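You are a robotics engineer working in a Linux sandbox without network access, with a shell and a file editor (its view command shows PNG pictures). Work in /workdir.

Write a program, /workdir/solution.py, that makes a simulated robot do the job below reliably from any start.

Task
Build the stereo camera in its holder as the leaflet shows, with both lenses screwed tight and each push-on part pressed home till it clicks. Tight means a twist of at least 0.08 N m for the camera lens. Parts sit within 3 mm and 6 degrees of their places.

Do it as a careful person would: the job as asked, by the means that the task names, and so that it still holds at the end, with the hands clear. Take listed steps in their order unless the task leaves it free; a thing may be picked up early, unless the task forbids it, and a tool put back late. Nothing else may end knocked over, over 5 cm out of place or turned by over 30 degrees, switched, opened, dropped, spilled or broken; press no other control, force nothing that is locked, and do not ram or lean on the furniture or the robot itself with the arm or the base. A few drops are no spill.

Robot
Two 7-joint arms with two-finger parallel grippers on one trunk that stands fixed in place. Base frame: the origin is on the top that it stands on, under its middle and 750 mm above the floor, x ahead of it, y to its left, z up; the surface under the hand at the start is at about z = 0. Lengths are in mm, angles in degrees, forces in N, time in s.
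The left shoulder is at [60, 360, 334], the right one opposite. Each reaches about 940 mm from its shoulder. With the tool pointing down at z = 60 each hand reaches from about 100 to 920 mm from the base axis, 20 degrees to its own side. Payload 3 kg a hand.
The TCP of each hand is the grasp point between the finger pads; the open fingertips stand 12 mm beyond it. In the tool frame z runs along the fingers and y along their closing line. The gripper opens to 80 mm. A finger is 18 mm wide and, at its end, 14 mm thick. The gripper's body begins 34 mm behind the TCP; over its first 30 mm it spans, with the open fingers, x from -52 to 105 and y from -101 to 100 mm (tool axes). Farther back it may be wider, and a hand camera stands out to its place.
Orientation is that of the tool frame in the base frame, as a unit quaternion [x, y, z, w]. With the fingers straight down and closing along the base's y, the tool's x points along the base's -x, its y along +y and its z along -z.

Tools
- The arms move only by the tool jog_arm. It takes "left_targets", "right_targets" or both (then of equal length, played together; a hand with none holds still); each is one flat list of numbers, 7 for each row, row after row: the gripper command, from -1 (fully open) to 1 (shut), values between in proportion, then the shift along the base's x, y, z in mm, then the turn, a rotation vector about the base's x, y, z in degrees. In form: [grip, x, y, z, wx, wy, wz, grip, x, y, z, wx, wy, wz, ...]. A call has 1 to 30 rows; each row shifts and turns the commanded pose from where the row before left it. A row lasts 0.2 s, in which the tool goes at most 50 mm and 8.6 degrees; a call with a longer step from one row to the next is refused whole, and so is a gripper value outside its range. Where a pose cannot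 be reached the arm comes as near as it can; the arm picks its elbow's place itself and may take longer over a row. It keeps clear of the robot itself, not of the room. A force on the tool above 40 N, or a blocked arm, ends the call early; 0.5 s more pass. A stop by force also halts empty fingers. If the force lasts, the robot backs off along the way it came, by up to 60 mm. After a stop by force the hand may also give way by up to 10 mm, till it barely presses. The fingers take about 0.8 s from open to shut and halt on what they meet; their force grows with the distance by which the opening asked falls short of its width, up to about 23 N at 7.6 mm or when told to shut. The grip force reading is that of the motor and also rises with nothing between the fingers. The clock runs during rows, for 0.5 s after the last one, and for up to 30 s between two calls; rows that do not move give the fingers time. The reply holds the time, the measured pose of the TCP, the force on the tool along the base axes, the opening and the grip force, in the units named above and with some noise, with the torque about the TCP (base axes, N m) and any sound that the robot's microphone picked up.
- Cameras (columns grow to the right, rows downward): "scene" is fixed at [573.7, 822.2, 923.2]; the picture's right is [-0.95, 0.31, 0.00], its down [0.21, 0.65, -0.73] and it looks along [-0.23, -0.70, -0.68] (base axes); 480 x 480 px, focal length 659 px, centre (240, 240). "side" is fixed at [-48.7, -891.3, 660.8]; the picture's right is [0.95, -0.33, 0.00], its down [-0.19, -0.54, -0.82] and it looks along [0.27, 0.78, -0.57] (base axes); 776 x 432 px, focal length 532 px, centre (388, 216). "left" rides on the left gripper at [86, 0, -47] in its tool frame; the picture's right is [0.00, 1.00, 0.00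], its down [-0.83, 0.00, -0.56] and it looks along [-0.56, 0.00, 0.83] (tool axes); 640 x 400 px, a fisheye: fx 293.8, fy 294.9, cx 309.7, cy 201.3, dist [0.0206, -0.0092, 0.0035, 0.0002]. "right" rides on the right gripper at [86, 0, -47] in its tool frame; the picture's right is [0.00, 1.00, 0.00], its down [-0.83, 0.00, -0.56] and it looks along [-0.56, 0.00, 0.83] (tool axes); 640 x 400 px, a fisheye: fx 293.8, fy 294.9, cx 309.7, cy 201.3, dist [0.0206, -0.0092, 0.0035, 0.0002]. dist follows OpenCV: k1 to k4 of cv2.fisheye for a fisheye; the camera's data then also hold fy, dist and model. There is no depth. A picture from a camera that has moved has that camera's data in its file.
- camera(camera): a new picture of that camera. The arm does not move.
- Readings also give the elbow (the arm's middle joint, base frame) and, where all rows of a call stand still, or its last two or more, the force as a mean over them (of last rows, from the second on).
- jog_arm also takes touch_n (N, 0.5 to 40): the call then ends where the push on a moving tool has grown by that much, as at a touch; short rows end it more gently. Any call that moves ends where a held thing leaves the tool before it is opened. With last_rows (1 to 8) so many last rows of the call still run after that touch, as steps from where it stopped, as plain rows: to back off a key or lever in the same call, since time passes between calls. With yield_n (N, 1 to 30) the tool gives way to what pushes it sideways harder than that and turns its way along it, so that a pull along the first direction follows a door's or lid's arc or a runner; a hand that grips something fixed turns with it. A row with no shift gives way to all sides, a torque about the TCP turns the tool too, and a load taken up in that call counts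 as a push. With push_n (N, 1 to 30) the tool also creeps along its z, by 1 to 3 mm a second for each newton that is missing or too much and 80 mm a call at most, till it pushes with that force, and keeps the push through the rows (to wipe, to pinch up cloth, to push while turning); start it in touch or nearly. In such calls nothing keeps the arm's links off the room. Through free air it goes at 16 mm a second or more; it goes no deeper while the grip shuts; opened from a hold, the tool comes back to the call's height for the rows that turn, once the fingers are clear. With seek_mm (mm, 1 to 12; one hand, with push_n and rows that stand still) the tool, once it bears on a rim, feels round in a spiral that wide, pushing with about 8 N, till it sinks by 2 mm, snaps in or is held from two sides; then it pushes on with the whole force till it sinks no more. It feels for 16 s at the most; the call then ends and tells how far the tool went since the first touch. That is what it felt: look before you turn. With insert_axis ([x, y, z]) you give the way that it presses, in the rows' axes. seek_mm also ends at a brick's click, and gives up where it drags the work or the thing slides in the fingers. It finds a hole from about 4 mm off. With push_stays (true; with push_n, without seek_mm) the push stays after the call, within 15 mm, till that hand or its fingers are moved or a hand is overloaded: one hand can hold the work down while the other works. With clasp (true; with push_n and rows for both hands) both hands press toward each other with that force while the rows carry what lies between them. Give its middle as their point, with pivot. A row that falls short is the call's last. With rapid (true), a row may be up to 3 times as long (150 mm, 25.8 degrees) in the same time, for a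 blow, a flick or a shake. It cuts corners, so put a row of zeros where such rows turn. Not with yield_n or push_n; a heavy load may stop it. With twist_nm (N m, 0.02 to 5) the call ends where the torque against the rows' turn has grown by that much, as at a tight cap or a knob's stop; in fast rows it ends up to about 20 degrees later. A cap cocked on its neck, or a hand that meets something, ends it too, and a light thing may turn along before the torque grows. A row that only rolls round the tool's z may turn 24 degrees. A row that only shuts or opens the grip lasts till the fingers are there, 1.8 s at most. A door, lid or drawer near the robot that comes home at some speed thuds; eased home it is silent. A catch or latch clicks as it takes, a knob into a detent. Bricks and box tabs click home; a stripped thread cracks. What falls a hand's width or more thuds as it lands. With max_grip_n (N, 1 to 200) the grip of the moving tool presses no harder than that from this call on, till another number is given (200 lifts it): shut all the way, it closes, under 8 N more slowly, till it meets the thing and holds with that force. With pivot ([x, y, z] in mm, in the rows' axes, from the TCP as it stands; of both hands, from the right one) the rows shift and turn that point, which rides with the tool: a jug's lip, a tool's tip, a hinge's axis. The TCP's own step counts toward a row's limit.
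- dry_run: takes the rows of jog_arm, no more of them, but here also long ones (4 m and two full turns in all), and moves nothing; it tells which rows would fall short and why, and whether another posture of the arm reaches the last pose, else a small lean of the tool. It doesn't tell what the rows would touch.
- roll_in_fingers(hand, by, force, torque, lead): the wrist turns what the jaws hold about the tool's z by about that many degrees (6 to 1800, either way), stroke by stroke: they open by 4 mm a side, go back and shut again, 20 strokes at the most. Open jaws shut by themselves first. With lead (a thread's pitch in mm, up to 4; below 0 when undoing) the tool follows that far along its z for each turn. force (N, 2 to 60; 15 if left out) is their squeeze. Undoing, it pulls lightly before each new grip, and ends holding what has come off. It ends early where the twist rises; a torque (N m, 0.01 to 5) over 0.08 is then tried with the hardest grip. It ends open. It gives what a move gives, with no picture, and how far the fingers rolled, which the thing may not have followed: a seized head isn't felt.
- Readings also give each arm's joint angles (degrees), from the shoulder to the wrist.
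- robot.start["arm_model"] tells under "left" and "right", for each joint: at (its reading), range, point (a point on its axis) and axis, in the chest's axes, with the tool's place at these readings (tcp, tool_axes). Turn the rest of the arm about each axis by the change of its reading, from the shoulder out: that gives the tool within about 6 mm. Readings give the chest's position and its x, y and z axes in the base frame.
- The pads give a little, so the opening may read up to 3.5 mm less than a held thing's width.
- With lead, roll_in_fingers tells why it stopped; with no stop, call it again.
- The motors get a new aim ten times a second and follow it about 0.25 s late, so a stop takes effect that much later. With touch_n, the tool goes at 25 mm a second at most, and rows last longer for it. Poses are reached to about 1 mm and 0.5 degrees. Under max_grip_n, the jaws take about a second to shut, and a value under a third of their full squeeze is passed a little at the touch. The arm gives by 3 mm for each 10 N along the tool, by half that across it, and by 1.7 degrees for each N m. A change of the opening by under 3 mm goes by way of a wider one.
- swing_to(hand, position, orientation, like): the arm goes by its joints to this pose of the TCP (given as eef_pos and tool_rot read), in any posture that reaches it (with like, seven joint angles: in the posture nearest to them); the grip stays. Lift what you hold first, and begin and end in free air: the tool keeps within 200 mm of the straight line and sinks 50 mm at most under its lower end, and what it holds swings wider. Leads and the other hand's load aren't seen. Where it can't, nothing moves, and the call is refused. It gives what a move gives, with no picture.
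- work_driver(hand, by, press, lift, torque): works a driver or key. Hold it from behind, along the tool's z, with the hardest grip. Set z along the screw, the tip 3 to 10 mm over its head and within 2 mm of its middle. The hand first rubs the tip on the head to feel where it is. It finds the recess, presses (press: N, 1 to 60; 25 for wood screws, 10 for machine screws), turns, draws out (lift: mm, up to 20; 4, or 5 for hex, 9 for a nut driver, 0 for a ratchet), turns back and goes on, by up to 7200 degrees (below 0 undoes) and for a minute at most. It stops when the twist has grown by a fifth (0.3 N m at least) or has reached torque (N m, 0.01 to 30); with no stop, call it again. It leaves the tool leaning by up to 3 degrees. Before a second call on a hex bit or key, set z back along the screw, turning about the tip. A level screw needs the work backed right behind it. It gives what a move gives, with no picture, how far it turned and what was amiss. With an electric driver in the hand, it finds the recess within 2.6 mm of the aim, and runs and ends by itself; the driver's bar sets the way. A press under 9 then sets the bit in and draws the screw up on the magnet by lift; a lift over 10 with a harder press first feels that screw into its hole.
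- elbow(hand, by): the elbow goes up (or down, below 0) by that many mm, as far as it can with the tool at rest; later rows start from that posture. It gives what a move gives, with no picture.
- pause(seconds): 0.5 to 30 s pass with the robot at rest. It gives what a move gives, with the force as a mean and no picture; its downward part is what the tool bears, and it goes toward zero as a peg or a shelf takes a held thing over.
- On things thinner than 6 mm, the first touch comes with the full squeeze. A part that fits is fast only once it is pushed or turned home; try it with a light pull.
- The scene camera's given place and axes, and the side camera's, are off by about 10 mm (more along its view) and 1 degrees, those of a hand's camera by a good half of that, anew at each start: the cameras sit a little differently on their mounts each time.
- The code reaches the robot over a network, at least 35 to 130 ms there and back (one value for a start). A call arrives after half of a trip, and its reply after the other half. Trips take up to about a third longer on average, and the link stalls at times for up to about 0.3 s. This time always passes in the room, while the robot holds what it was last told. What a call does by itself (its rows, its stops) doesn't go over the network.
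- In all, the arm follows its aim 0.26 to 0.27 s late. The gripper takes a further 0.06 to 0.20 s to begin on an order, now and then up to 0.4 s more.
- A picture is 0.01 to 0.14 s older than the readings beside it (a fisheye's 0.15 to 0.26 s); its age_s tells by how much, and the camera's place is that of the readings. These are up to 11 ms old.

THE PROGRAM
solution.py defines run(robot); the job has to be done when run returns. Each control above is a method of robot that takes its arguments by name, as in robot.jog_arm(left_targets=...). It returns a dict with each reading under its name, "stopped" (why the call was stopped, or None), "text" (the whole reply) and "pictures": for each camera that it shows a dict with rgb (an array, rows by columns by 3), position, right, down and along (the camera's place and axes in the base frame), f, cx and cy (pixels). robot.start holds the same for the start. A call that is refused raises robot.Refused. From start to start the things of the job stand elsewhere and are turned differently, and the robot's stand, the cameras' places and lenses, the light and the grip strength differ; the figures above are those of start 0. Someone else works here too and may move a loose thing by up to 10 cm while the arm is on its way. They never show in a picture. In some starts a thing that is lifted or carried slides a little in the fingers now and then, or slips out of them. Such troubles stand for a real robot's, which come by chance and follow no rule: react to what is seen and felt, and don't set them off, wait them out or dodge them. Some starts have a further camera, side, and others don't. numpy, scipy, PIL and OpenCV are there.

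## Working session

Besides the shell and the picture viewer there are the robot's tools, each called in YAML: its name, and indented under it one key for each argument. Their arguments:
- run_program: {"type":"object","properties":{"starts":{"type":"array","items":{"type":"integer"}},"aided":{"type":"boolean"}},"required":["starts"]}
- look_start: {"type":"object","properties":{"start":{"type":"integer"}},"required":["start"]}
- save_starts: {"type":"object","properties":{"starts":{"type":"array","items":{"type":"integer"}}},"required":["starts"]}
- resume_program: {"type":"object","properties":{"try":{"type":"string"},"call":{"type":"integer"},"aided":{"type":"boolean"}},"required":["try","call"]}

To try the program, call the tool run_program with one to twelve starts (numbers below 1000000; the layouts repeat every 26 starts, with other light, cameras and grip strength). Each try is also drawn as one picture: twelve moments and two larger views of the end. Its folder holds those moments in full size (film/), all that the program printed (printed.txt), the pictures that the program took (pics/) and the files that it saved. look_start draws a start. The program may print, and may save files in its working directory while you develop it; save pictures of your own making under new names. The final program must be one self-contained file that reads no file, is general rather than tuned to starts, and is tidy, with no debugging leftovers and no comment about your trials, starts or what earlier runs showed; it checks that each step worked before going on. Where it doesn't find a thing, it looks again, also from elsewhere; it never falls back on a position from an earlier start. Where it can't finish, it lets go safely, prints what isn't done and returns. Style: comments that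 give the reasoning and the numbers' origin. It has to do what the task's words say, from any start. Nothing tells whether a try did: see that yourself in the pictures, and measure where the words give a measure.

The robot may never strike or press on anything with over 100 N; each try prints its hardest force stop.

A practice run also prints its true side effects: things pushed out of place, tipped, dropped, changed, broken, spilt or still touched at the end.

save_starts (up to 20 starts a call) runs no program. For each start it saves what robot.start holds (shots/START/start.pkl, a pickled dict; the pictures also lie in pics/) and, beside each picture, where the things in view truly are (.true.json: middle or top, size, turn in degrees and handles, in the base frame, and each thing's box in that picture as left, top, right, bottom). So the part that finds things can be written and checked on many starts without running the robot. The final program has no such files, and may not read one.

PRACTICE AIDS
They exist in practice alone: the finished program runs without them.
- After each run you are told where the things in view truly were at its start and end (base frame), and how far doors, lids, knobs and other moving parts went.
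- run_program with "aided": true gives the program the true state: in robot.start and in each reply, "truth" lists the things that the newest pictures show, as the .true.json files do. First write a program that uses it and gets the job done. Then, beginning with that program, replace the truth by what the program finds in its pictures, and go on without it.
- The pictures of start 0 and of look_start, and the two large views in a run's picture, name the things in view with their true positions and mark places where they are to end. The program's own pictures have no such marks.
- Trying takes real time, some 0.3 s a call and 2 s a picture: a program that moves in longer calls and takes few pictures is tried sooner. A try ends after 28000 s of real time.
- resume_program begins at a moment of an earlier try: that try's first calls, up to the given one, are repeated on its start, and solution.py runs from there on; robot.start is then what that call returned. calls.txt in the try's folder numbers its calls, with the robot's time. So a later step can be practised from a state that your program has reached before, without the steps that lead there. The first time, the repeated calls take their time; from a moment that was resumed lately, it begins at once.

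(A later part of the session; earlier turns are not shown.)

```bash
cd /workdir; cat src/30_vision.py src/35_finding.py src/37_fallen.py
```

```text
# ---------------------------------------------------------------------------------------------
# Pictures, and fitting shapes to them
# ---------------------------------------------------------------------------------------------

# The hand camera in the tool frame, as the robot's description gives it (34.25 degrees of slant).
CAMERA_IN_TOOL = pose(86.0, 0.0, -47.0, ry=-34.25) @ pose(rz=90.0)
FISHEYE_FIELD = 60.0        # degrees off the axis; the picture's corners are black from about 62 on
WIDE_FIT = (8.0, 6.0, 4.0, 3.0, 2.0, 1.5)       # how far edges are sought in each round of a fit, in pixels
EDGE_CONTRAST = 2.5         # grey levels per pixel that count as an edge, above the grain


def finger_shape(opening):
    """What the fingers hide, in the tool frame: the pads and the links that slant away above them."""
    shape = Shape()
    for side in (1, -1):
        shape.box(18, 15, -13, 12, y=side * (opening / 2 + 7.5), edges="")
        shape.box(22, 40, -45, -7, y=side * (opening / 2 + 23), edges="")
    return shape


class Shot:
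    """One picture of a hand camera, with the tool's pose and the camera's seat on the tool."""

    def __init__(self, picture, tool, mount, opening):
        self.tool, self.mount, self.fingers = tool, mount, finger_shape(opening)
        self.focal = np.float32([picture["f"], picture["fy"]])
        self.centre = np.float32([picture["cx"], picture["cy"]])
        self.dist = np.float32(picture["dist"])
        smooth = cv2.GaussianBlur(picture["rgb"].astype(np.float32), (0, 0), 0.7)
        # Tones serve for edges: brightness and two colour differences, scaled to a common exposure.
        gain = np.float32(170.0 / max(60.0, np.percentile(smooth[::4, ::4].mean(2), 80)))
        self.tones = gain * smooth @ np.float32([[0.33, 0.7, -0.4], [0.34, -0.7, -0.4], [0.33, 0.0, 0.8]])
        # Tints serve for colours: the logarithms of brightness, red over green and blue over green.
        self.tints = np.log(smooth + 6) @ np.float32([[1 / 3, 1, 0], [1 / 3, -1, -1], [1 / 3, 0, 1]])
        rows, columns = smooth.shape[:2]
        coarse = np.dstack(np.meshgrid(np.arange(2.0, columns, 4), np.arange(2.0, rows, 4)))
        far = carry(inverse(tool), self.camera[:3, 3] + 500 * self.rays(coarse)).reshape(-1, 3)
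        free = self.shows(coarse) & ~self.fingers.hides(far, mount[:3, 3], 5).reshape(coarse.shape[:2])
        self.free = cv2.resize(free.astype(np.float32), (columns, rows))
        self.table = None           # the table's tint; the hand that took the picture fills it in

    @property
    def camera(self):
        return self.tool @ self.mount

    def blurred(self, pixels):
        return cv2.GaussianBlur(self.tones, (0, 0), pixels)

    def _spread(self, angle):
        k, square = self.dist, angle * angle
        return 1 + square * (k[0] + square * (k[1] + square * (k[2] + square * k[3])))

    def pixels(self, points):
        """Where points, given in the camera's frame, fall in the picture."""
        radius = np.hypot(points[..., 0], points[..., 1]) + 1e-9
        angle = np.arctan2(radius, points[..., 2])
        return points[..., :2] * (angle * self._spread(angle) / radius)[..., None] * self.focal + self.centre

    def project(self, points):
        return self.pixels(carry(inverse(self.camera), points))

    def rays(self, pixels):
        """The directions, in the base frame, that pixels look along."""
        flat = (np.asarray(pixels, float) - self.centre) / self.focal
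        reach = np.linalg.norm(flat, axis=-1) + 1e-9
        angle = reach
        for _ in range(4):
            angle = reach / self._spread(angle)
        rays = np.concatenate([flat * (np.sin(angle) / reach)[..., None], np.cos(angle)[..., None]], -1)
        return rays @ self.camera[:3, :3].T

    def tints_at(self, points):
        """The tints at an array of points (two leading axes), and a weight that is 0 where the picture
        doesn't show them and falls to a half at 20 degrees off the vertical."""
        sight = (points - self.camera[:3, 3]).astype(np.float32)
        pixels = self.pixels(sight @ self.camera[:3, :3].astype(np.float32))
        steep = (sight[..., 2] ** 2 / np.einsum("ijk,ijk->ij", sight, sight)) ** 6
        return sample(self.tints, pixels), steep * (sample(self.free, pixels) > 0.9)

    def shows(self, pixels, margin=4):
        rows, columns = self.tones.shape[:2]
        x, y = pixels[..., 0], pixels[..., 1]
        round_part = np.linalg.norm((pixels - self.centre) / self.focal, axis=-1) < math.radians(FISHEYE_FIELD)
        return round_part & (x > margin) & (x < columns - 1 - margin) & (y > margin) & (y < rows - 1 - margin)


def sample(image, pixels):
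    """The image at an array of pixel places (two leading axes), interpolated."""
    return cv2.remap(image, np.ascontiguousarray(pixels, np.float32), None, cv2.INTER_LINEAR,
                     borderMode=cv2.BORDER_REPLICATE)


class Sighting:
    """A shape as one picture should show it. Screens are (shape, pose) pairs that may stand before it."""

    def __init__(self, shot, shape, screens=()):
        self.shot, self.shape, self.screens = shot, shape, screens

    def unhidden(self, points, seen):
        """Which of the shape's points the camera sees, with the shape at pose `seen` in its frame."""
        shot = self.shot
        in_camera = carry(seen, points)
        free = shot.shows(shot.pixels(in_camera)) & ~self.shape.hides(points, inverse(seen)[:3, 3])
        free &= ~shot.fingers.hides(carry(shot.mount, in_camera), shot.mount[:3, 3], 0.5)
        for shape, place in self.screens:
            to_screen = inverse(place) @ shot.camera
            free &= ~shape.hides(carry(to_screen, in_camera), to_screen[:3, 3], 0.3)
        return free

    def outline(self, seen):
        """The visible edge points, their pixels and their normals in the picture."""
        points, tangents = self.shape.edges(inverse(seen)[:3, 3])
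        free = self.unhidden(points, seen)
        points, tangents = points[free], tangents[free]
        pixels = self.shot.pixels(carry(seen, points))
        along = self.shot.pixels(carry(seen, points + 0.1 * tangents)) - pixels
        along /= np.linalg.norm(along, axis=1, keepdims=True) + 1e-9
        return points, pixels, np.c_[-along[:, 1], along[:, 0]]

    def match(self, seen, reach):
        """For each edge point, the picture's edge within `reach` pixels across it, and a weight."""
        points, pixels, normals = self.outline(seen)
        if not len(points):
            return points, pixels, normals, np.zeros(0)
        steps = np.arange(-reach - 1.0, reach + 1.01, 0.5)
        across = pixels[:, None] + steps[None, :, None] * normals[:, None]
        along = np.c_[normals[:, 1], -normals[:, 0]][:, None]
        profile = sum(sample(self.shot.tones, across + k * along) for k in (-1.0, 0.0, 1.0)) / 3
        slope = np.linalg.norm(profile[:, 2:] - profile[:, :-2], axis=2)
        before, here, after, steps = slope[:, :-2], slope[:, 1:-1], slope[:, 2:], steps[2:-2]
        peak = (here >= before) & (here > after) & (here > EDGE_CONTRAST)
        # Near edges are preferred to strong ones, or a bold neighbour would draw the fit away.
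        best = np.argmax(peak * np.sqrt(here) * np.exp(-(steps / reach) ** 2), axis=1)
        pick = np.arange(len(points)), best
        bend = np.minimum(before[pick] - 2 * here[pick] + after[pick], -1e-6)
        offset = steps[best] + 0.25 * np.clip((before[pick] - after[pick]) / bend, -1, 1)
        return points, pixels + offset[:, None] * normals, normals, peak[pick] * np.minimum(here[pick] / 10.0, 1.0)

    def search(self, seen, trials, apart_by):
        """How well the outline lies on the picture's edges after each trial move (in the shape's frame).
        The picture is blurred to suit trials that are that many mm apart."""
        blur = max(1.0, round(1.2 * apart_by * self.shot.focal[0] / np.linalg.norm(seen[:3, 3])) / 2)
        points, pixels, normals = self.outline(seen)
        if len(points) < 8:
            return np.zeros(len(trials))
        stride = 1 + len(points) // 160
        points, normals = points[::stride], normals[::stride].astype(np.float32)
        moves = seen @ trials
        pixels = self.shot.pixels(points @ moves[:, :3, :3].transpose(0, 2, 1) + moves[:, None, :3, 3])
        tones = self.shot.blurred(blur)
        step = np.linalg.norm(sample(tones, pixels + blur * normals) - sample(tones, pixels - blur * normals), axis=2)
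        return (step / (step + 20.0) * self.shot.shows(pixels)).mean(1)


def fit(sightings, seen_at, spread, reaches=(4.0, 3.0, 2.0, 1.5)):
    """Finds the unknowns that lay all outlines on the pictures' edges.

    seen_at(unknowns) gives each sighting's pose in its camera's frame. The unknowns start at 0 and are
    expected within `spread`. Returns them, the share of the visible edge points that found an edge,
    and their standard errors.
    """
    unknowns, prior = np.zeros(len(spread)), np.diag(1.0 / np.square(spread))
    for reach in reaches:
        matches = [s.match(seen, reach) for s, seen in zip(sightings, seen_at(unknowns))]
        strength = np.concatenate([m[3] for m in matches])
        if len(strength) < 8:
            return unknowns, 0.0, np.array(spread, float)

        def misses(values):
            return np.concatenate([((s.shot.pixels(carry(seen, points)) - found) * normals).sum(1) for
                                   s, seen, (points, found, normals, _) in zip(sightings, seen_at(values), matches)])

        miss = misses(unknowns)
        slopes = np.array([(misses(unknowns + step) - miss) / 0.01 for step in 0.01 * np.eye(len(spread))]).T
        change = np.zeros(len(spread))
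        for _ in range(6):
            weight = strength / (1 + ((miss + slopes @ change) / (0.3 * reach)) ** 2)
            normal = slopes.T @ (slopes * weight[:, None]) + prior
            change = -np.linalg.solve(normal, slopes.T @ (weight * miss) + prior @ unknowns)
        unknowns = unknowns + change
    share = np.mean((strength > 0) & (np.abs(miss + slopes @ change) < 1.0))
    return unknowns, float(share), np.sqrt(np.diag(np.linalg.inv(normal)))


# ---------------------------------------------------------------------------------------------
# Finding things: by colour in a plan of the table, then exactly by their edges
# ---------------------------------------------------------------------------------------------

CELL = 2.0                  # mm; plans cover what the arms can reach on this side of the leaflets
PLAN_X, PLAN_Y = np.meshgrid(np.arange(-60, 700, CELL, np.float32), np.arange(-760, 760, CELL, np.float32), indexing="ij")


def cells(points):
    """The plan's row and column under each point."""
    return tuple(((points[..., k] - plan[0, 0]) / CELL + 0.5).astype(int).clip(0, plan.shape[k] - 1)
                 for k, plan in enumerate((PLAN_X, PLAN_Y)))


def around(place, radius):
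    return np.hypot(PLAN_X - place[0, 3], PLAN_Y - place[1, 3]) < radius


def table_tint(shot, hue=None):
    """The table's tint in a picture. From high up it is what most of the bench shows; in a close
    picture it is told from the parts by its hue, which the same camera has seen from high up."""
    if hue is None:
        bench = np.mgrid[120:400:6, -450:450:6, 0:1].reshape(3, -1).T
        tints, weight = shot.tints_at(bench[None])
        return np.median(tints[weight > 0], axis=0)
    tints = shot.tints[::4, ::4].reshape(-1, 3)
    off = np.linalg.norm(tints[:, 1:] - hue, axis=1)
    return np.median(tints[off <= max(0.08, np.percentile(off, 5))], axis=0)


def plan_view(shots, z, window=np.s_[:, :]):
    """The tints, less the table's, as they lie in the plane at that height; steep views count most."""
    points = np.dstack([PLAN_X[window], PLAN_Y[window], 0 * PLAN_X[window] + z])
    total, weights = np.float32(0), np.float32(1e-9)
    for shot in shots:
        tints, weight = shot.tints_at(points)
        total, weights = total + weight[..., None] * (tints - shot.table), weights + weight[..., None]
    return total / weights


def likeness(tints, colour):
    """From 0 for the table to 1 for that colour. Shade changes brightness most, so it counts least."""
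    scale = np.float32([0.3, 1.0, 1.0])
    tints, colour = tints * scale, np.float32(colour) * scale
    along = tints @ colour / (colour @ colour)
    aside = np.linalg.norm(tints - np.clip(along, 0, 1.5)[..., None] * colour, axis=-1)
    return np.clip(along, 0, 1) * np.exp(-(aside / (0.1 + 0.25 * np.linalg.norm(colour))) ** 2)


def mean_between(image, outer, inner, yaw):
    """At each cell, the image's mean between two circles (diameters) or rectangles (pairs) about it."""
    reach = math.ceil(np.linalg.norm(outer) / 2 / CELL)
    grid = np.mgrid[-reach:reach + 1, -reach:reach + 1].transpose(1, 2, 0) * CELL @ pose(rz=yaw)[:2, :2]

    def within(size):
        inside = size / 2 - np.linalg.norm(grid, axis=2) if np.isscalar(size) else (np.divide(size, 2) - abs(grid)).min(2)
        return np.clip(inside / CELL + 0.5, 0, 1) * np.any(size)

    area = within(outer) - within(inner)
    return cv2.filter2D(image, -1, (area / area.sum()).astype(np.float32), borderType=cv2.BORDER_CONSTANT)


def colour_spots(shots, kind, z, allowed, most, yaws=None):
    """The places, best first, where the kind's patches show and their main colour ends around them."""
    left, top, width, height = cv2.boundingRect(allowed.astype(np.uint8))
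    pad = int(kind.size[0] / 2 / CELL) + 8
    window = np.s_[max(0, top - pad):top + height + pad, max(0, left - pad):left + width + pad]
    tints, x, y = plan_view(shots, z + kind.face, window), PLAN_X[window], PLAN_Y[window]
    maps = [likeness(tints, colour) for colour, _, _ in kind.patches]
    edge = kind.patches[0][1]
    best, heading = np.zeros(x.shape), np.zeros(x.shape)
    for yaw in yaws or ([0] if kind.round else range(-180, 0, 5 if kind.size[0] > 100 else 15)):
        means = [mean_between(m, outer, inner, yaw) for m, (_, outer, inner) in zip(maps, kind.patches)]
        means[0] -= mean_between(maps[0], np.add(edge, 18), np.add(edge, 8), yaw)
        score = np.prod(np.clip(means, 0, 1), axis=0) ** (1 / len(means)) * allowed[window]
        heading[score > best] = yaw
        best = np.maximum(best, score)
    spots = []
    while len(spots) < most and best.max() > 0.2:
        at = np.unravel_index(best.argmax(), best.shape)
        spots.append((best[at], pose(x[at], y[at], z, rz=heading[at])))
        best[np.hypot(x - x[at], y - y[at]) < 0.6 * kind.size[0] + 6] = 0
    return spots


def settle(shots, kind, guess, reach, screens=()):
    """Slides a thing that rests at about `guess`, by up to `reach` mm, till its edges fit.
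    Returns its pose and the share of its edges that were found."""
    sightings = [Sighting(shot, kind.shape, screens) for shot in shots]

    def moved(start, x, y, yaw):
        return shifted(start, x, y) @ pose(0, 0, 0, *(yaw * start[2, :3]))

    turn = 0 if kind.round else 1.5 if kind.size[0] > 100 else 6
    shifts = np.linspace(-reach, reach, 13)
    trials = np.array([shifted(turned, x, y) for turned in (moved(guess, 0, 0, yaw) for yaw in {-turn, 0, turn})
                       for x in shifts for y in shifts])
    start = trials[sum(s.search(inverse(s.shot.camera) @ guess, inverse(guess) @ trials, reach / 6) for s in sightings).argmax()]
    found, share, _ = fit(sightings, lambda u: [inverse(shot.camera) @ moved(start, *u) for shot in shots], [3, 3, 3])
    return moved(start, *found), share


def slide_lengthwise(shots, kind, place, reach):
    """The long edges of a long thing fit anywhere along it, so those across it have to tell where it is.
    Returns the best place within `reach`, and how well these edges fit there."""
    sightings = [Sighting(shot, kind.shape.crosswise()) for shot in shots]

    def agreement(x):
        strength = np.concatenate([s.match(inverse(s.shot.camera) @ place @ pose(x), 1.5)[3] for s in sightings])
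        return strength.sum() / (len(strength) + 20)

    best = max(np.arange(-reach, reach + 1.0), key=agreement)
    return place @ pose(best), agreement(best)


def finds(shots, kind, allowed, most, views=3, coloured=None, raised=0.0):
    """What looks like this kind, standing as supplied: (quality, pose), best first.
    Colours are taken from the shots in `coloured`, if it is given."""
    found = []
    for colour, guess in colour_spots(coloured or shots, kind, kind.stands_at + raised, allowed, most):
        best = sorted(shots, key=lambda s: -s.tints_at(carry(guess, kind.shape.points)[None])[1].mean())[:views]
        # A nearly square part may show its colours a quarter turn off; its holes decide.
        turns = (0, 90) if 0 < abs(kind.size[0] - kind.size[1]) < 5 else (0,)
        place, share = max((settle(best, kind, guess @ pose(rz=turn), 8) for turn in turns), key=lambda f: f[1])
        if kind.size[0] > 100:
            place, share = settle(best, kind, slide_lengthwise(best, kind, place, 90)[0], 3)
        found.append((math.sqrt(colour) * share, place))
    return sorted(found, key=lambda f: -f[0])


def calibrate_on_holder(shots, holder):
    """Corrects, in place, the seat of the camera that took these shots: with the right one, the holder
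    stands on the table and at one place in all of them. Returns that place, or None if there is none."""
    mount, sightings = shots[0].mount, []
    mount[:] = CAMERA_IN_TOOL
    # Unknown are the holder's place and the camera's shift. To begin with, z is 0 and the shift some 10 mm.
    equations, sides = [np.diag([0, 0, 2.0, 0.1, 0.1, 0.1])], [np.zeros(6)]
    shift = np.zeros(3)
    for shot in shots:
        sighting, to_camera, eye = Sighting(shot, HOLDER.shape), inverse(shot.camera), shot.camera[:3, 3]
        for _, spot in colour_spots([shot], HOLDER, 0.0, around(holder, 45), 1, [yaw_of(holder)]):
            sight = (spot[:3, 3] - eye) / (spot[2, 3] - eye[2])
            guess, _ = max((settle([shot], HOLDER, pose(*(spot[:3, 3] + z * sight), rz=yaw_of(holder)), 8)
                            for z in range(-21, 22, 7)), key=lambda found: found[1])
            for reach in (60, 8):
                found, share, _ = fit([sighting], lambda u: [to_camera @ guess @ pose(*u)], [5, 5, 8, 1, 1, 2], WIDE_FIT)
                guess, agreement = slide_lengthwise([shot], HOLDER, guess @ pose(*found), reach)
            if share > 0.6 and agreement > 0.4:
                sightings.append(sighting)
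                equations.append(np.c_[np.eye(3), -shot.camera[:3, :3]])
                sides.append(guess[:3, 3] - shot.camera[:3, :3] @ shift)
                place = np.linalg.lstsq(np.vstack(equations), np.concatenate(sides), rcond=None)[0]
                holder, shift = pose(*place[:3], rz=yaw_of(guess)), place[3:]
                mount[:] = CAMERA_IN_TOOL @ pose(*shift)
    if len(sightings) < 4:
        return None
    # That is good to a millimetre or two. Now all edges of all shots together, with the camera's turn as well.
    found, share, _ = fit(sightings, lambda u: [inverse(s.shot.tool @ mount @ pose(*u[:6])) @ holder @ pose(*u[6:9], rz=u[9])
                                                for s in sightings], [3, 3, 3, 1, 1, 1, 3, 3, 3, 1], WIDE_FIT)
    if share < 0.6 or abs(holder[2, 3] + found[8]) > 2.5:
        return None
    mount[:] = mount @ pose(*found[:6])
    return holder @ pose(*found[6:9], rz=found[9])
# ---------------------------------------------------------------------------------------------
# Finding a part that has fallen, and may lie any way up
# ---------------------------------------------------------------------------------------------

def blob_scores(shots, kind, points, things, walls):
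    """How much each point (an array with two leading axes) looks like the middle of a patch of the kind's
    colour and size. What the leaflets and the known things show of that colour doesn't count."""
    total, count = np.zeros(points.shape[:2]), np.zeros(points.shape[:2])
    for shot in shots:
        eye = shot.camera[:3, 3]
        colour = likeness(shot.tints[1::2, 1::2] - shot.table, kind.colour) * (shot.free[1::2, 1::2] > 0.9)
        rows, columns = np.nonzero(colour > 0.05)
        rays = shot.rays(2 * np.c_[columns, rows] + 1)
        on_table = eye + rays * eye[2] / np.maximum(-rays[:, 2:], 0.05)
        known = walls[cells(on_table)] > 5
        for thing in things:
            if thing.kind.colour == kind.colour or kind.colour in (WHITE, BLACK):      # most things have some of these
                known |= thing.kind.shape.hides(carry(inverse(thing.place), on_table), carry(inverse(thing.place), eye), 2.5)
        colour[rows[known], columns[known]] = 0
        pixels = shot.project(points)
        shown = sample(shot.free, pixels) * shot.shows(pixels) > 0.9
        if shown.any():
            radius = math.sqrt(kind.size[1] * kind.size[2]) / 4 * shot.focal[0] / np.percentile(np.linalg.norm(points[shown] - eye, axis=1), 20)
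            blob = cv2.GaussianBlur(colour, (0, 0), 0.7 * radius) - cv2.GaussianBlur(colour, (0, 0), 2.5 * radius)
            total, count = total + shown * np.sqrt(np.maximum(sample(blob, (pixels - 1) / 2), 0)), count + shown
    return total / (count + 0.5)


def attitudes(kind):
    """Turns that cover all ways in which a part can lie, those flat on the table more densely.
    Every part looks the same after a half turn about its own axis."""
    for tilt in (0, 22, 45, 68, 90, 112, 135, 158, 180):
        step = 15 if tilt % 90 == 0 else 30
        count = max(1, round(360 / step * math.sin(math.radians(tilt))))
        spins = [0] if kind.round else [0, 90] if tilt == 90 else range(0, 180, step)
        for heading, spin in itertools.product(np.arange(count) * 360 / count, spins):
            yield pose(rz=heading) @ pose(ry=tilt) @ pose(rz=spin)


def fit_freely(shots, kind, guesses, screens):
    """The best of the fits, in all six freedoms, that start near these poses of the part's middle.
    Returns the pose, the share of the visible edge points that fit, and how many more fit than don't."""
    sightings, to_foot = [Sighting(shot, kind.shape, screens) for shot in shots], inverse(kind.middle)
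    shifts, starts, fits = np.array([pose(*shift) for shift in itertools.product((-7, -3.5, 0, 3.5, 7), repeat=3)]), [], []
    for guess in guesses:
        trials = shifts @ guess @ to_foot
        scores = sum(s.search(inverse(s.shot.camera) @ guess @ to_foot, inverse(guess @ to_foot) @ trials, 3.5) for s in sightings)
        starts.append((scores.max(), shifts[scores.argmax()] @ guess))

    def refine(start, reaches):
        found, share, _ = fit(sightings, lambda u: [inverse(shot.camera) @ start @ pose(*u) @ to_foot for shot in shots],
                              [3, 3, 3, 10, 10, 10], reaches)
        middle = start @ pose(*found)
        return middle, share, (2 * share - 1) * sum(len(s.outline(inverse(s.shot.camera) @ middle @ to_foot)[0]) for s in sightings)

    fits = [refine(start, WIDE_FIT) for _, start in sorted(starts, key=lambda start: -start[0])[:16]]
    # The outline alone hardly tells the top from the underside, or the long side from the short one.
    best = max(fits, key=lambda found: found[2])[0]
    for flip, turn, shift in itertools.product((0, 180), (0,) if kind.round else (0, 90), (0, -4, 4)):
        fits.append(refine(best @ pose(z=shift, rx=flip) @ pose(rz=turn), WIDE_FIT[1:]))
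    middle, share, lead = max(fits, key=lambda found: found[2])
    return middle @ to_foot, share, lead
```

```bash
cd /workdir; cat src/40_hand.py src/50_bench.py src/60_routes.py
```

```text
# ---------------------------------------------------------------------------------------------
# One arm
# ---------------------------------------------------------------------------------------------

class Trouble(Exception):
    """A step didn't work; the text says what was seen or felt."""


def rows_through(start, poses, command, step):
    """Rows that lead from start through the poses, none longer than `step` mm or the turn that goes with it."""
    rows = []
    for goal in poses:
        move = np.r_[goal[:3, 3] - start[:3, 3], turn_between(start, goal)]
        count = max(1, math.ceil(max(np.linalg.norm(move[:3]), 5.5 * np.linalg.norm(move[3:])) / step))
        rows += [[command, *(move / count)]] * count
        start = goal
    return rows


class Hand:
    def __init__(self, robot, name):
        self.robot, self.name, self.reply = robot, name, robot.start
        self.side = 1 if name == "left" else -1
        self.shoulder = np.array([60.0, 360.0 * self.side, 334.0])
        self.rest_bearing = 17.0                # degrees outward from straight ahead
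        self.mount = CAMERA_IN_TOOL.copy()      # shared with its shots, so calibration corrects them too
        self.command = max(-1.0, 1 - self.opening / 40)
        self.hue = None                         # the table's, to this camera
        self.mishaps = []                       # tool poses at which something went wrong
        self.latched = False                    # whether the part in hand has snapped home, and not popped out since
        self.sprung = False                     # whether another part's catch was heard to let go

    @property
    def tool(self):
        m = np.eye(4)
        m[:3, :3] = Rotation.from_quat(self.reply[self.name + "_tool_rot"]).as_matrix()
        m[:3, 3] = self.reply[self.name + "_eef_pos"]
        return m

    @property
    def opening(self):
        return self.reply[self.name + "_grip_width"]

    @property
    def force(self):
        return np.array(self.reply[self.name + "_contact_force"])

    @property
    def joints(self):
        return np.array(self.reply[self.name + "_joint angles"])

    @property
    def rest_joints(self):
        """Elbow on top and fingers down, 600 mm high: over the leaflets and clear of the other arm."""
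        return np.array([-self.rest_bearing, -36.0, 0.0, 113.0, 0.0, 103.0, 0.0])

    def tool_at(self, joints):
        """The tool's pose at these joint angles, by the arm's model."""
        model, chain = self.robot.start["arm_model"][self.name], pose(*self.robot.start["chest position"])
        for point, axis, turn in zip(np.array(model["point"]), np.array(model["axis"]), joints - model["at"]):
            chain = chain @ pose(*point, *turn * axis) @ pose(*-point)
        tool = pose(*model["tcp"])
        tool[:3, :3] = np.transpose(model["tool_axes"])
        return chain @ tool

    def polar(self, tool):
        """A tool pose as distance and bearing from the shoulder, height, yaw from that bearing, and tip.
        The yaw is given within the last joint's range, whose middle is 45 degrees off."""
        x, y = tool[0, 3] - self.shoulder[0], tool[1, 3] - self.shoulder[1]
        bearing = math.degrees(math.atan2(y, x))
        yaw = wrap(yaw_of(tool) - bearing + 45 * self.side) - 45 * self.side
        return np.array([math.hypot(x, y), bearing, tool[2, 3], yaw, tip_of(tool)])

    def from_polar(self, distance, bearing, z, yaw, tip):
        x, y = self.shoulder[:2] + distance * np.array([math.cos(math.radians(bearing)), math.sin(math.radians(bearing))])
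        return tool_down(x, y, z, bearing + yaw, tip)

    def note(self, reply):
        self.reply = reply
        for sound in re.findall(r"snap|click|pop", " ".join(re.findall(r"heard:.*", reply["text"]))):
            self.sprung |= sound == "pop" and not self.latched
            self.latched = sound != "pop"
        if "left the tool" in (reply["stopped"] or ""):
            raise Trouble(f"the part slipped out of the {self.name} hand")
        if "out of reach" in reply["text"] and not reply["stopped"]:
            raise Trouble(f"the {self.name} arm doesn't reach where it has to go")
        return reply["stopped"]

    def jog(self, rows, **options):
        """Plays the rows; returns why they were stopped, if they were."""
        for first in range(0, len(rows), 30):
            flat = [float(value) for row in rows[first:first + 30] for value in row]
            if self.note(self.robot.jog_arm(**{self.name + "_targets": flat}, **options)):
                break
        return self.reply["stopped"]

    def swing(self, joints):
        """Goes by its joints to that posture; tells whether the robot found a way."""
        goal = self.tool_at(joints)
        try:
            return not self.note(self.robot.swing_to(hand=self.name, position=goal[:3, 3].tolist(), like=joints.tolist(),
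                                                     orientation=Rotation.from_matrix(goal[:3, :3]).as_quat().tolist()))
        except self.robot.Refused:
            return False

    def still(self, count):
        return [[self.command, 0, 0, 0, 0, 0, 0]] * count

    def follow(self, poses, step=45.0):
        """Goes through free air, and ends at rest: a picture is up to 0.26 s older than its call."""
        if self.jog(rows_through(self.tool, poses, self.command, step) + self.still(1)):
            raise Trouble(f"the {self.name} hand was stopped on its way: {self.reply['stopped']}")

    def feel_toward(self, goal, force, step=4.0):
        """Goes slowly to a pose near by, unless the push grows by `force` first; tells whether it did."""
        return bool(self.jog(rows_through(self.tool, [goal], self.command, step), touch_n=force))

    def home_in(self, goal, within, degrees=0.7):
        """Friction in the joints leaves a move 1 to 2 mm out; a few corrections take that away."""
        for _ in range(6):
            shift, turn = goal[:3, 3] - self.tool[:3, 3], turn_between(self.tool, goal)
            if math.hypot(*shift[:2]) < within and abs(shift[2]) < 1.0 and np.linalg.norm(turn) < degrees:
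                return
            part_way = shifted(self.tool, *(0.8 * shift))
            part_way[:3, :3] = pose(0, 0, 0, *(0.8 * turn))[:3, :3] @ part_way[:3, :3]
            if self.jog(rows_through(self.tool, [part_way], self.command, 10.0)):
                raise Trouble(f"the {self.name} hand met something: {self.reply['stopped']}")
        if apart(goal, self.tool) > 2.5:
            raise Trouble(f"the {self.name} hand doesn't get to its place")

    def seek(self, reach):
        """Presses down lightly and feels round in a spiral for the hole or peg."""
        self.jog(self.still(10), push_n=8, seek_mm=reach, insert_axis=[0, 0, -1])

    def aim_opening(self, opening):
        """The fingers go to this opening with the next move."""
        self.command = float(np.clip(1 - opening / 40, -1, 1))

    def set_opening(self, opening):
        self.aim_opening(opening)
        self.jog(self.still(1))

    def could_follow(self, way, then=()):
        """Asks the robot, which knows its joints and its own outline, whether every pose is in reach."""
        stride = 1 + len(way) // (31 - len(then))       # a dry run has 30 rows at most
        rows = rows_through(self.tool, [*way[::-stride][::-1], *then], self.command, 4000.0)
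        try:
            reply = self.robot.dry_run(**{self.name + "_targets": [float(value) for row in rows for value in row]})
        except self.robot.Refused:
            return False
        return "every row is in reach" in reply["text"]

    def look(self):
        picture = self.robot.camera(camera=self.name)["pictures"][self.name]
        # The camera's stated axes tell the tool's turn with less noise than the readings do.
        u, _, vt = np.linalg.svd(np.array([picture["right"], picture["down"], picture["along"]]).T)
        tool = self.tool
        tool[:3, :3] = u @ vt @ CAMERA_IN_TOOL[:3, :3].T
        shot = Shot(picture, tool, self.mount, self.opening)
        shot.table = table_tint(shot, self.hue)
        if self.hue is None:
            self.hue = shot.table[1:]
        return shot
# ---------------------------------------------------------------------------------------------
# What stands where, and where a hand has room
# ---------------------------------------------------------------------------------------------

MARGINS = (1.5, 3.0, 5.0, 8.0, 15.0)        # sideways gaps that the relief is tested for
# The robot keeps its hands this far from the axes of its two columns (found with dry runs).
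COLUMN_RADIUS = 103.0
COLUMNS = np.array([(60.0, 360.0), (60.0, -360.0)])
POLE = Shape().box(160, 100, 0, 400, x=-25, edges="")       # the camera pole and its clamp, between the arms
RACK_HEIGHT = 16


def skin(low, high, spacing):
    """Points on the faces of a box."""
    axes = [np.linspace(a, b, 2 + int((b - a) / spacing)) for a, b in zip(low, high)]
    points = np.stack(np.meshgrid(*axes), -1).reshape(-1, 3)
    return points[((points == low) | (points == high)).any(1)]


# In the tool frame, as measured in side pictures: housing, camera, the block opposite it, and the wrist.
HAND_SKIN = np.vstack([skin((-22, -102, -105), (22, 102, -33.5), 8), skin((70, -16, -90), (96, 16, -50), 8),
                       skin((90, -16, -90), (110, 16, -66), 8), skin((-54, -16, -82), (-22, 16, -45), 8),
                       skin((-42, -42, -290), (42, 42, -105), 14)])
# One finger, from its pad outward: 14 mm thick at the end, slanting away to 30 mm at the housing.
FINGER_SKIN = np.vstack([skin((-9, 0, -7), (9, 14, 12), 4), skin((-10, 8, -16), (10, 21, -9), 4),
                         skin((-10, 14, -31), (10, 30, -18), 5)])


@functools.cache
def hand_points(opening):
    finger = FINGER_SKIN + (0, opening / 2, 0)
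    return np.vstack([finger, finger * (1, -1, 1), HAND_SKIN])


@dataclass(eq=False)
class Thing:
    kind: Kind
    place: np.ndarray           # where it is, or was last before it was lifted
    seated: bool = False
    astray: bool = False        # it has fallen, and may lie any way up
    legs: int = 0               # the tries to stand it up
    turned: float = 0.0         # how far a lens has been screwed in
    fast: bool = False          # it has clicked home or been screwed tight
    held: np.ndarray = None     # its pose in the tool frame, while it is in a hand
    looked: np.ndarray = None   # that pose as the hand's camera makes it out, which is 1 to 2 mm off along its sight
    width: float = 0.0          # the fingers' opening round it

    @property
    def as_supplied(self):
        return not self.seated and not self.astray and abs(self.place[2, 3] - self.kind.stands_at) < 2


class Relief:
    """The height of everything on the table. Hands come from above, so that is all they need to miss."""

    def __init__(self, walls, solids):
        heights = walls.copy()
        for shape, place in solids:
            for corners in shape.hulls():
                corners = carry(place, corners)
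                patch = np.zeros_like(heights)
                outline = np.rint(16 * (corners[:, 1::-1] - (PLAN_Y[0, 0], PLAN_X[0, 0])) / CELL).astype(np.int32)
                cv2.fillConvexPoly(patch, cv2.convexHull(outline), corners[:, 2].max(), shift=4)
                heights = np.maximum(heights, patch)
        self.grown = []
        for margin in MARGINS:
            steps = np.arange(-8, 9) * CELL
            self.grown.append(cv2.dilate(heights, (np.hypot(*np.meshgrid(steps, steps)) <= margin).astype(np.uint8)))

    def room(self, points):
        """The widest margin by which the points miss everything; 0 if they don't."""
        (rows, columns), z = cells(points), points[:, 2] - 1.5
        for margin, heights in zip(MARGINS[::-1], self.grown[::-1]):
            low = z < heights[rows, columns]
            if not low.any():
                return margin
            rows, columns, z = rows[low], columns[low], z[low]
        return 0.0

    def rise(self, points, margin):
        """How far the points must be raised to pass everything by that margin, or by the widest."""
        return (self.grown[np.searchsorted(MARGINS, margin, "right") - 1][cells(points)] - points[:, 2]).max()


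def leaflet_walls(shots, cover):
    """Heights for the two leaflet stands behind the parts, which show as broad pale areas. Either is
    270 high. The left one leans away at 26 degrees; the right one has its back to the robot, and its top
    hangs over its foot plate, 60 mm behind the front edge. A wall 45 behind leaves something to spare."""
    off = abs(carry(inverse(cover), np.dstack([PLAN_X, PLAN_Y, 0 * PLAN_X])))
    pale = (plan_view(shots, 0.0)[..., 2] > 0.11) & (PLAN_X > 370) & ((off[..., 0] > 150) | (off[..., 1] > 42))
    pale = cv2.morphologyEx(pale.astype(np.uint8), cv2.MORPH_CLOSE, np.ones((3, 3)))
    # Only what is broader than any part stays, with the corners that this sieve would round off.
    pale &= cv2.dilate(cv2.morphologyEx(pale, cv2.MORPH_OPEN, np.ones((23, 31))), np.ones((19, 19)))
    # Dark print leaves gaps in the front edge; those under 120 mm are bridged.
    front = minimum_filter1d(grey_opening(np.where(pale, PLAN_X, 620.0).min(0), 60), 7)
    heights = np.clip((PLAN_X - front + 1) / 0.49, 0, None)
    # The foot plate is 428 wide and 3 thick, with a rib 88 from either end that rises like the leaflet.
    straight = abs(front - np.median(front[np.argmax(front < 540):][:200])) < 8
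    along = PLAN_Y[0] - PLAN_Y[0, np.argmax(straight)] - 6
    if straight[(along > 0) & (along < 428)].mean() > 0.85:
        flat = straight & (along < 428) & (abs(abs(along - 214) - 126) > 10)
        heights[:, flat] = np.minimum(heights[:, flat], 3)
    return np.where(PLAN_X > front + 45, 270, heights).astype(np.float32)


def rack_under(things):
    """The rack (280 x 40), placed by the lenses and markers that stand in it."""
    spots = np.array([t.place[:2, 3] for t in things if t.kind.stands_at])
    along = np.linalg.svd(spots - spots.mean(0))[2][0]
    spread = (spots - spots.mean(0)) @ along
    x, y = spots.mean(0) + along * (spread.max() + spread.min()) / 2
    return Shape().box(290, 42, 0, RACK_HEIGHT, edges=""), pose(x, y, rz=math.degrees(math.atan2(along[1], along[0])))
# ---------------------------------------------------------------------------------------------
# Where an arm can put its hand, and how it gets there
# ---------------------------------------------------------------------------------------------

HEADROOM = 22.0             # over everything; a part can slide that far down in the fingers and still be held

# Shapes for a way's inner corners: their distance from the shoulder, their swing to the front, their most tip.
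BENDS = list(itertools.product(((300, 900), (250, 900), (210, 900), (250, 330)), (0, 12, 25, 45), (90, 25)))


def strain(hand, tool):
    """How awkward a pose is for the arm: 0 if easy, infinite if out of reach.

    From the arm's model: the wrist lies 207 mm behind the TCP and 88 mm off the tool's axis. Upper arm
    and forearm are 327 and 393 mm long, and the elbow's range lets them span 212 to 719 mm. The last
    joint turns from -209 to 119 degrees.
    """
    wrist = tool[:3, 3] - 207 * tool[:3, 2]
    sight = hand.shoulder - wrist
    axial = sight @ tool[:3, 2]
    radial = math.sqrt(max(0.0, sight @ sight - axial ** 2)) - 88
    span, twist = math.hypot(radial, axial), hand.side * hand.polar(tool)[3]
    if not (205 < span < 710 and -200 < twist < 112):
        return math.inf
    cost = max(0, 245 - span) / 10 + max(0, span - 660) / 15 + max(0, twist - 75, -165 - twist) / 15 + abs(twist) / 150
    # A wrist bent backward rolls over, and the forearm's fork then stands out toward the leaflets.
    bend = math.degrees(math.atan2(radial, -axial) - math.acos((393 ** 2 + span ** 2 - 327 ** 2) / (2 * 393 * span))) - 12
    cost += max(0, -5 - bend) / 5
    if wrist[1] * hand.side < 0:        # across the middle the arm has to pass in front of the camera pole
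        cost += max(0, 170 - hand.shoulder[0] + sight[0] * hand.shoulder[1] / sight[1]) / 8
    for mishap in hand.mishaps:
        cost += 4 * math.exp(-(apart(tool, mishap) / 30) ** 2 - (np.linalg.norm(turn_between(tool, mishap)) / 40) ** 2)
    return cost


def crowding(points):
    """The like for a hand, given by the points of its skin, that comes near a column."""
    x, y = points[:, 0] - COLUMNS[0, 0], abs(points[:, 1]) - COLUMNS[0, 1]
    gap = math.sqrt((x * x + y * y).min()) - COLUMN_RADIUS
    return math.inf if gap < -6 else max(0, 15 - gap) / 5 + max(0, -gap)


def moving_points(hand, load):
    """The skin of a hand, as wide as it is or is about to be, and of its load; in the tool frame."""
    points = hand_points(round(max(hand.opening, 40 * (1 - hand.command))))
    if load:
        points = np.vstack([points, carry(load.held, np.vstack([load.kind.shape.points, *load.kind.shape.hulls()]))])
    return points


def route(hand, start, goal, relief, points, bends=BENDS[:1] * 2):
    """Poses from start to goal that take these points round the arm's own column and over everything."""
    corners = [hand.polar(start), hand.polar(goal)]
    # Near its column an arm can take few poses, so it turns and tips the hand farther out.
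    if abs(corners[1] - corners[0])[[1, 3, 4]].max() > 12 or abs(corners[1][2] - corners[0][2]) > 100:
        corners[1:1] = [np.array([np.clip(distance, *ring), bearing - np.clip(bearing / 2, -forward, forward), z, yaw,
                                  np.clip(tip, -most_tip, most_tip)])
                        for (distance, bearing, z, yaw, tip), (ring, forward, most_tip) in zip(corners, bends)]
    stations, lengths = [corners[0]], [0.0]
    for first, last in zip(corners, corners[1:]):
        length = (abs(last - first) * (1, max(first[0], last[0]) / 57.3, 1, 4, 4)).max()
        count = max(math.ceil(length / 50), len(corners) == 2)
        stations += list(np.linspace(first, last, 1 + count)[1:])
        lengths += list(np.linspace(lengths[-1], lengths[-1] + length, 1 + count)[1:])
    stations, needed = np.array(stations), np.zeros(len(stations))
    for k, share in itertools.product(range(len(stations) - 1), (0.0, 0.25, 0.5, 0.75)):
        tool = hand.from_polar(*stations[k] + share * (stations[k + 1] - stations[k]))
        # A stance may be close beside something tall, so the margin to the sides narrows toward both ends.
        gone = lengths[k] + share * (lengths[k + 1] - lengths[k])
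        rise = relief.rise(carry(tool, points), MARGINS[0] + min(gone, lengths[-1] - gone) / 8)
        needed[k:k + 2] = np.maximum(needed[k:k + 2], tool[2, 3] + rise + HEADROOM)
    # One rise and one descent, with no dips between them.
    z = np.maximum(stations[:, 2], needed)
    stations[:, 2] = np.minimum(np.maximum.accumulate(z), np.maximum.accumulate(z[::-1])[::-1])
    return [hand.from_polar(*s) for s in stations] + [goal]


def low_routes(hand, start, goal, relief, points):
    """Ways for a load, the plainest last. It is better carried round the camera pole and the leaflets than over them."""
    @functools.cache
    def priced(*bends):
        way = route(hand, start, goal, relief, points, bends)
        heights = [tool[2, 3] for tool in way]
        awkward = max(strain(hand, tool) + crowding(carry(tool, points)) for tool in way[1:-1])
        return max(heights) + np.mean(heights) + 4 * min(awkward, 100) + sum(map(BENDS.index, bends)) / 2, way

    plain_cost, plain = priced(BENDS[0], BENDS[0])
    if max(tool[2, 3] for tool in plain) < max(start[2, 3], goal[2, 3]) + 50:
        return [plain]
    # Like bends at both ends first; then each end by itself.
    first = min(BENDS, key=lambda bend: priced(bend, bend)[0])
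    last = min(BENDS, key=lambda bend: priced(first, bend)[0])
    found = sorted((priced(bend, last) for bend in BENDS), key=lambda option: option[0])
    return [way for cost, way in found[:3] if cost < plain_cost] + [plain]


def joint_routes(hand, goal, relief, points):
    """Ways to a posture, as lists of postures so close together that the robot's path between them is plain.
    The joints that turn the arm, lift it, bend it and turn the wrist may each go early or late.
    Only ways that stay over everything are given, the highest first."""
    start, found = hand.joints, []
    progress = np.linspace(0, 1, 2 + int(abs(goal - start).max() / 12))[1:, None]
    for pace in itertools.product((1, 2, 0.5), repeat=4):       # 1 is even, 2 is done by half way, 0.5 begins then
        speed = np.take(pace, (0, 1, 0, 2, 3, 3, 3))
        way = start + (goal - start) * np.clip(np.where(speed < 1, 2 * progress - 1, speed * progress), 0, 1)
        skins = [carry(hand.tool_at(joints), points) for joints in way]
        heights = [-relief.rise(skin_there, MARGINS[-1]) for skin_there in skins]
        if min(heights) > 10 and max(map(crowding, skins[1:] or skins)) < math.inf:
            found.append((np.minimum(heights, 200).mean() + min(*heights, 200), list(way)))
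    return [way for _, way in sorted(found, key=lambda option: -option[0])]
```

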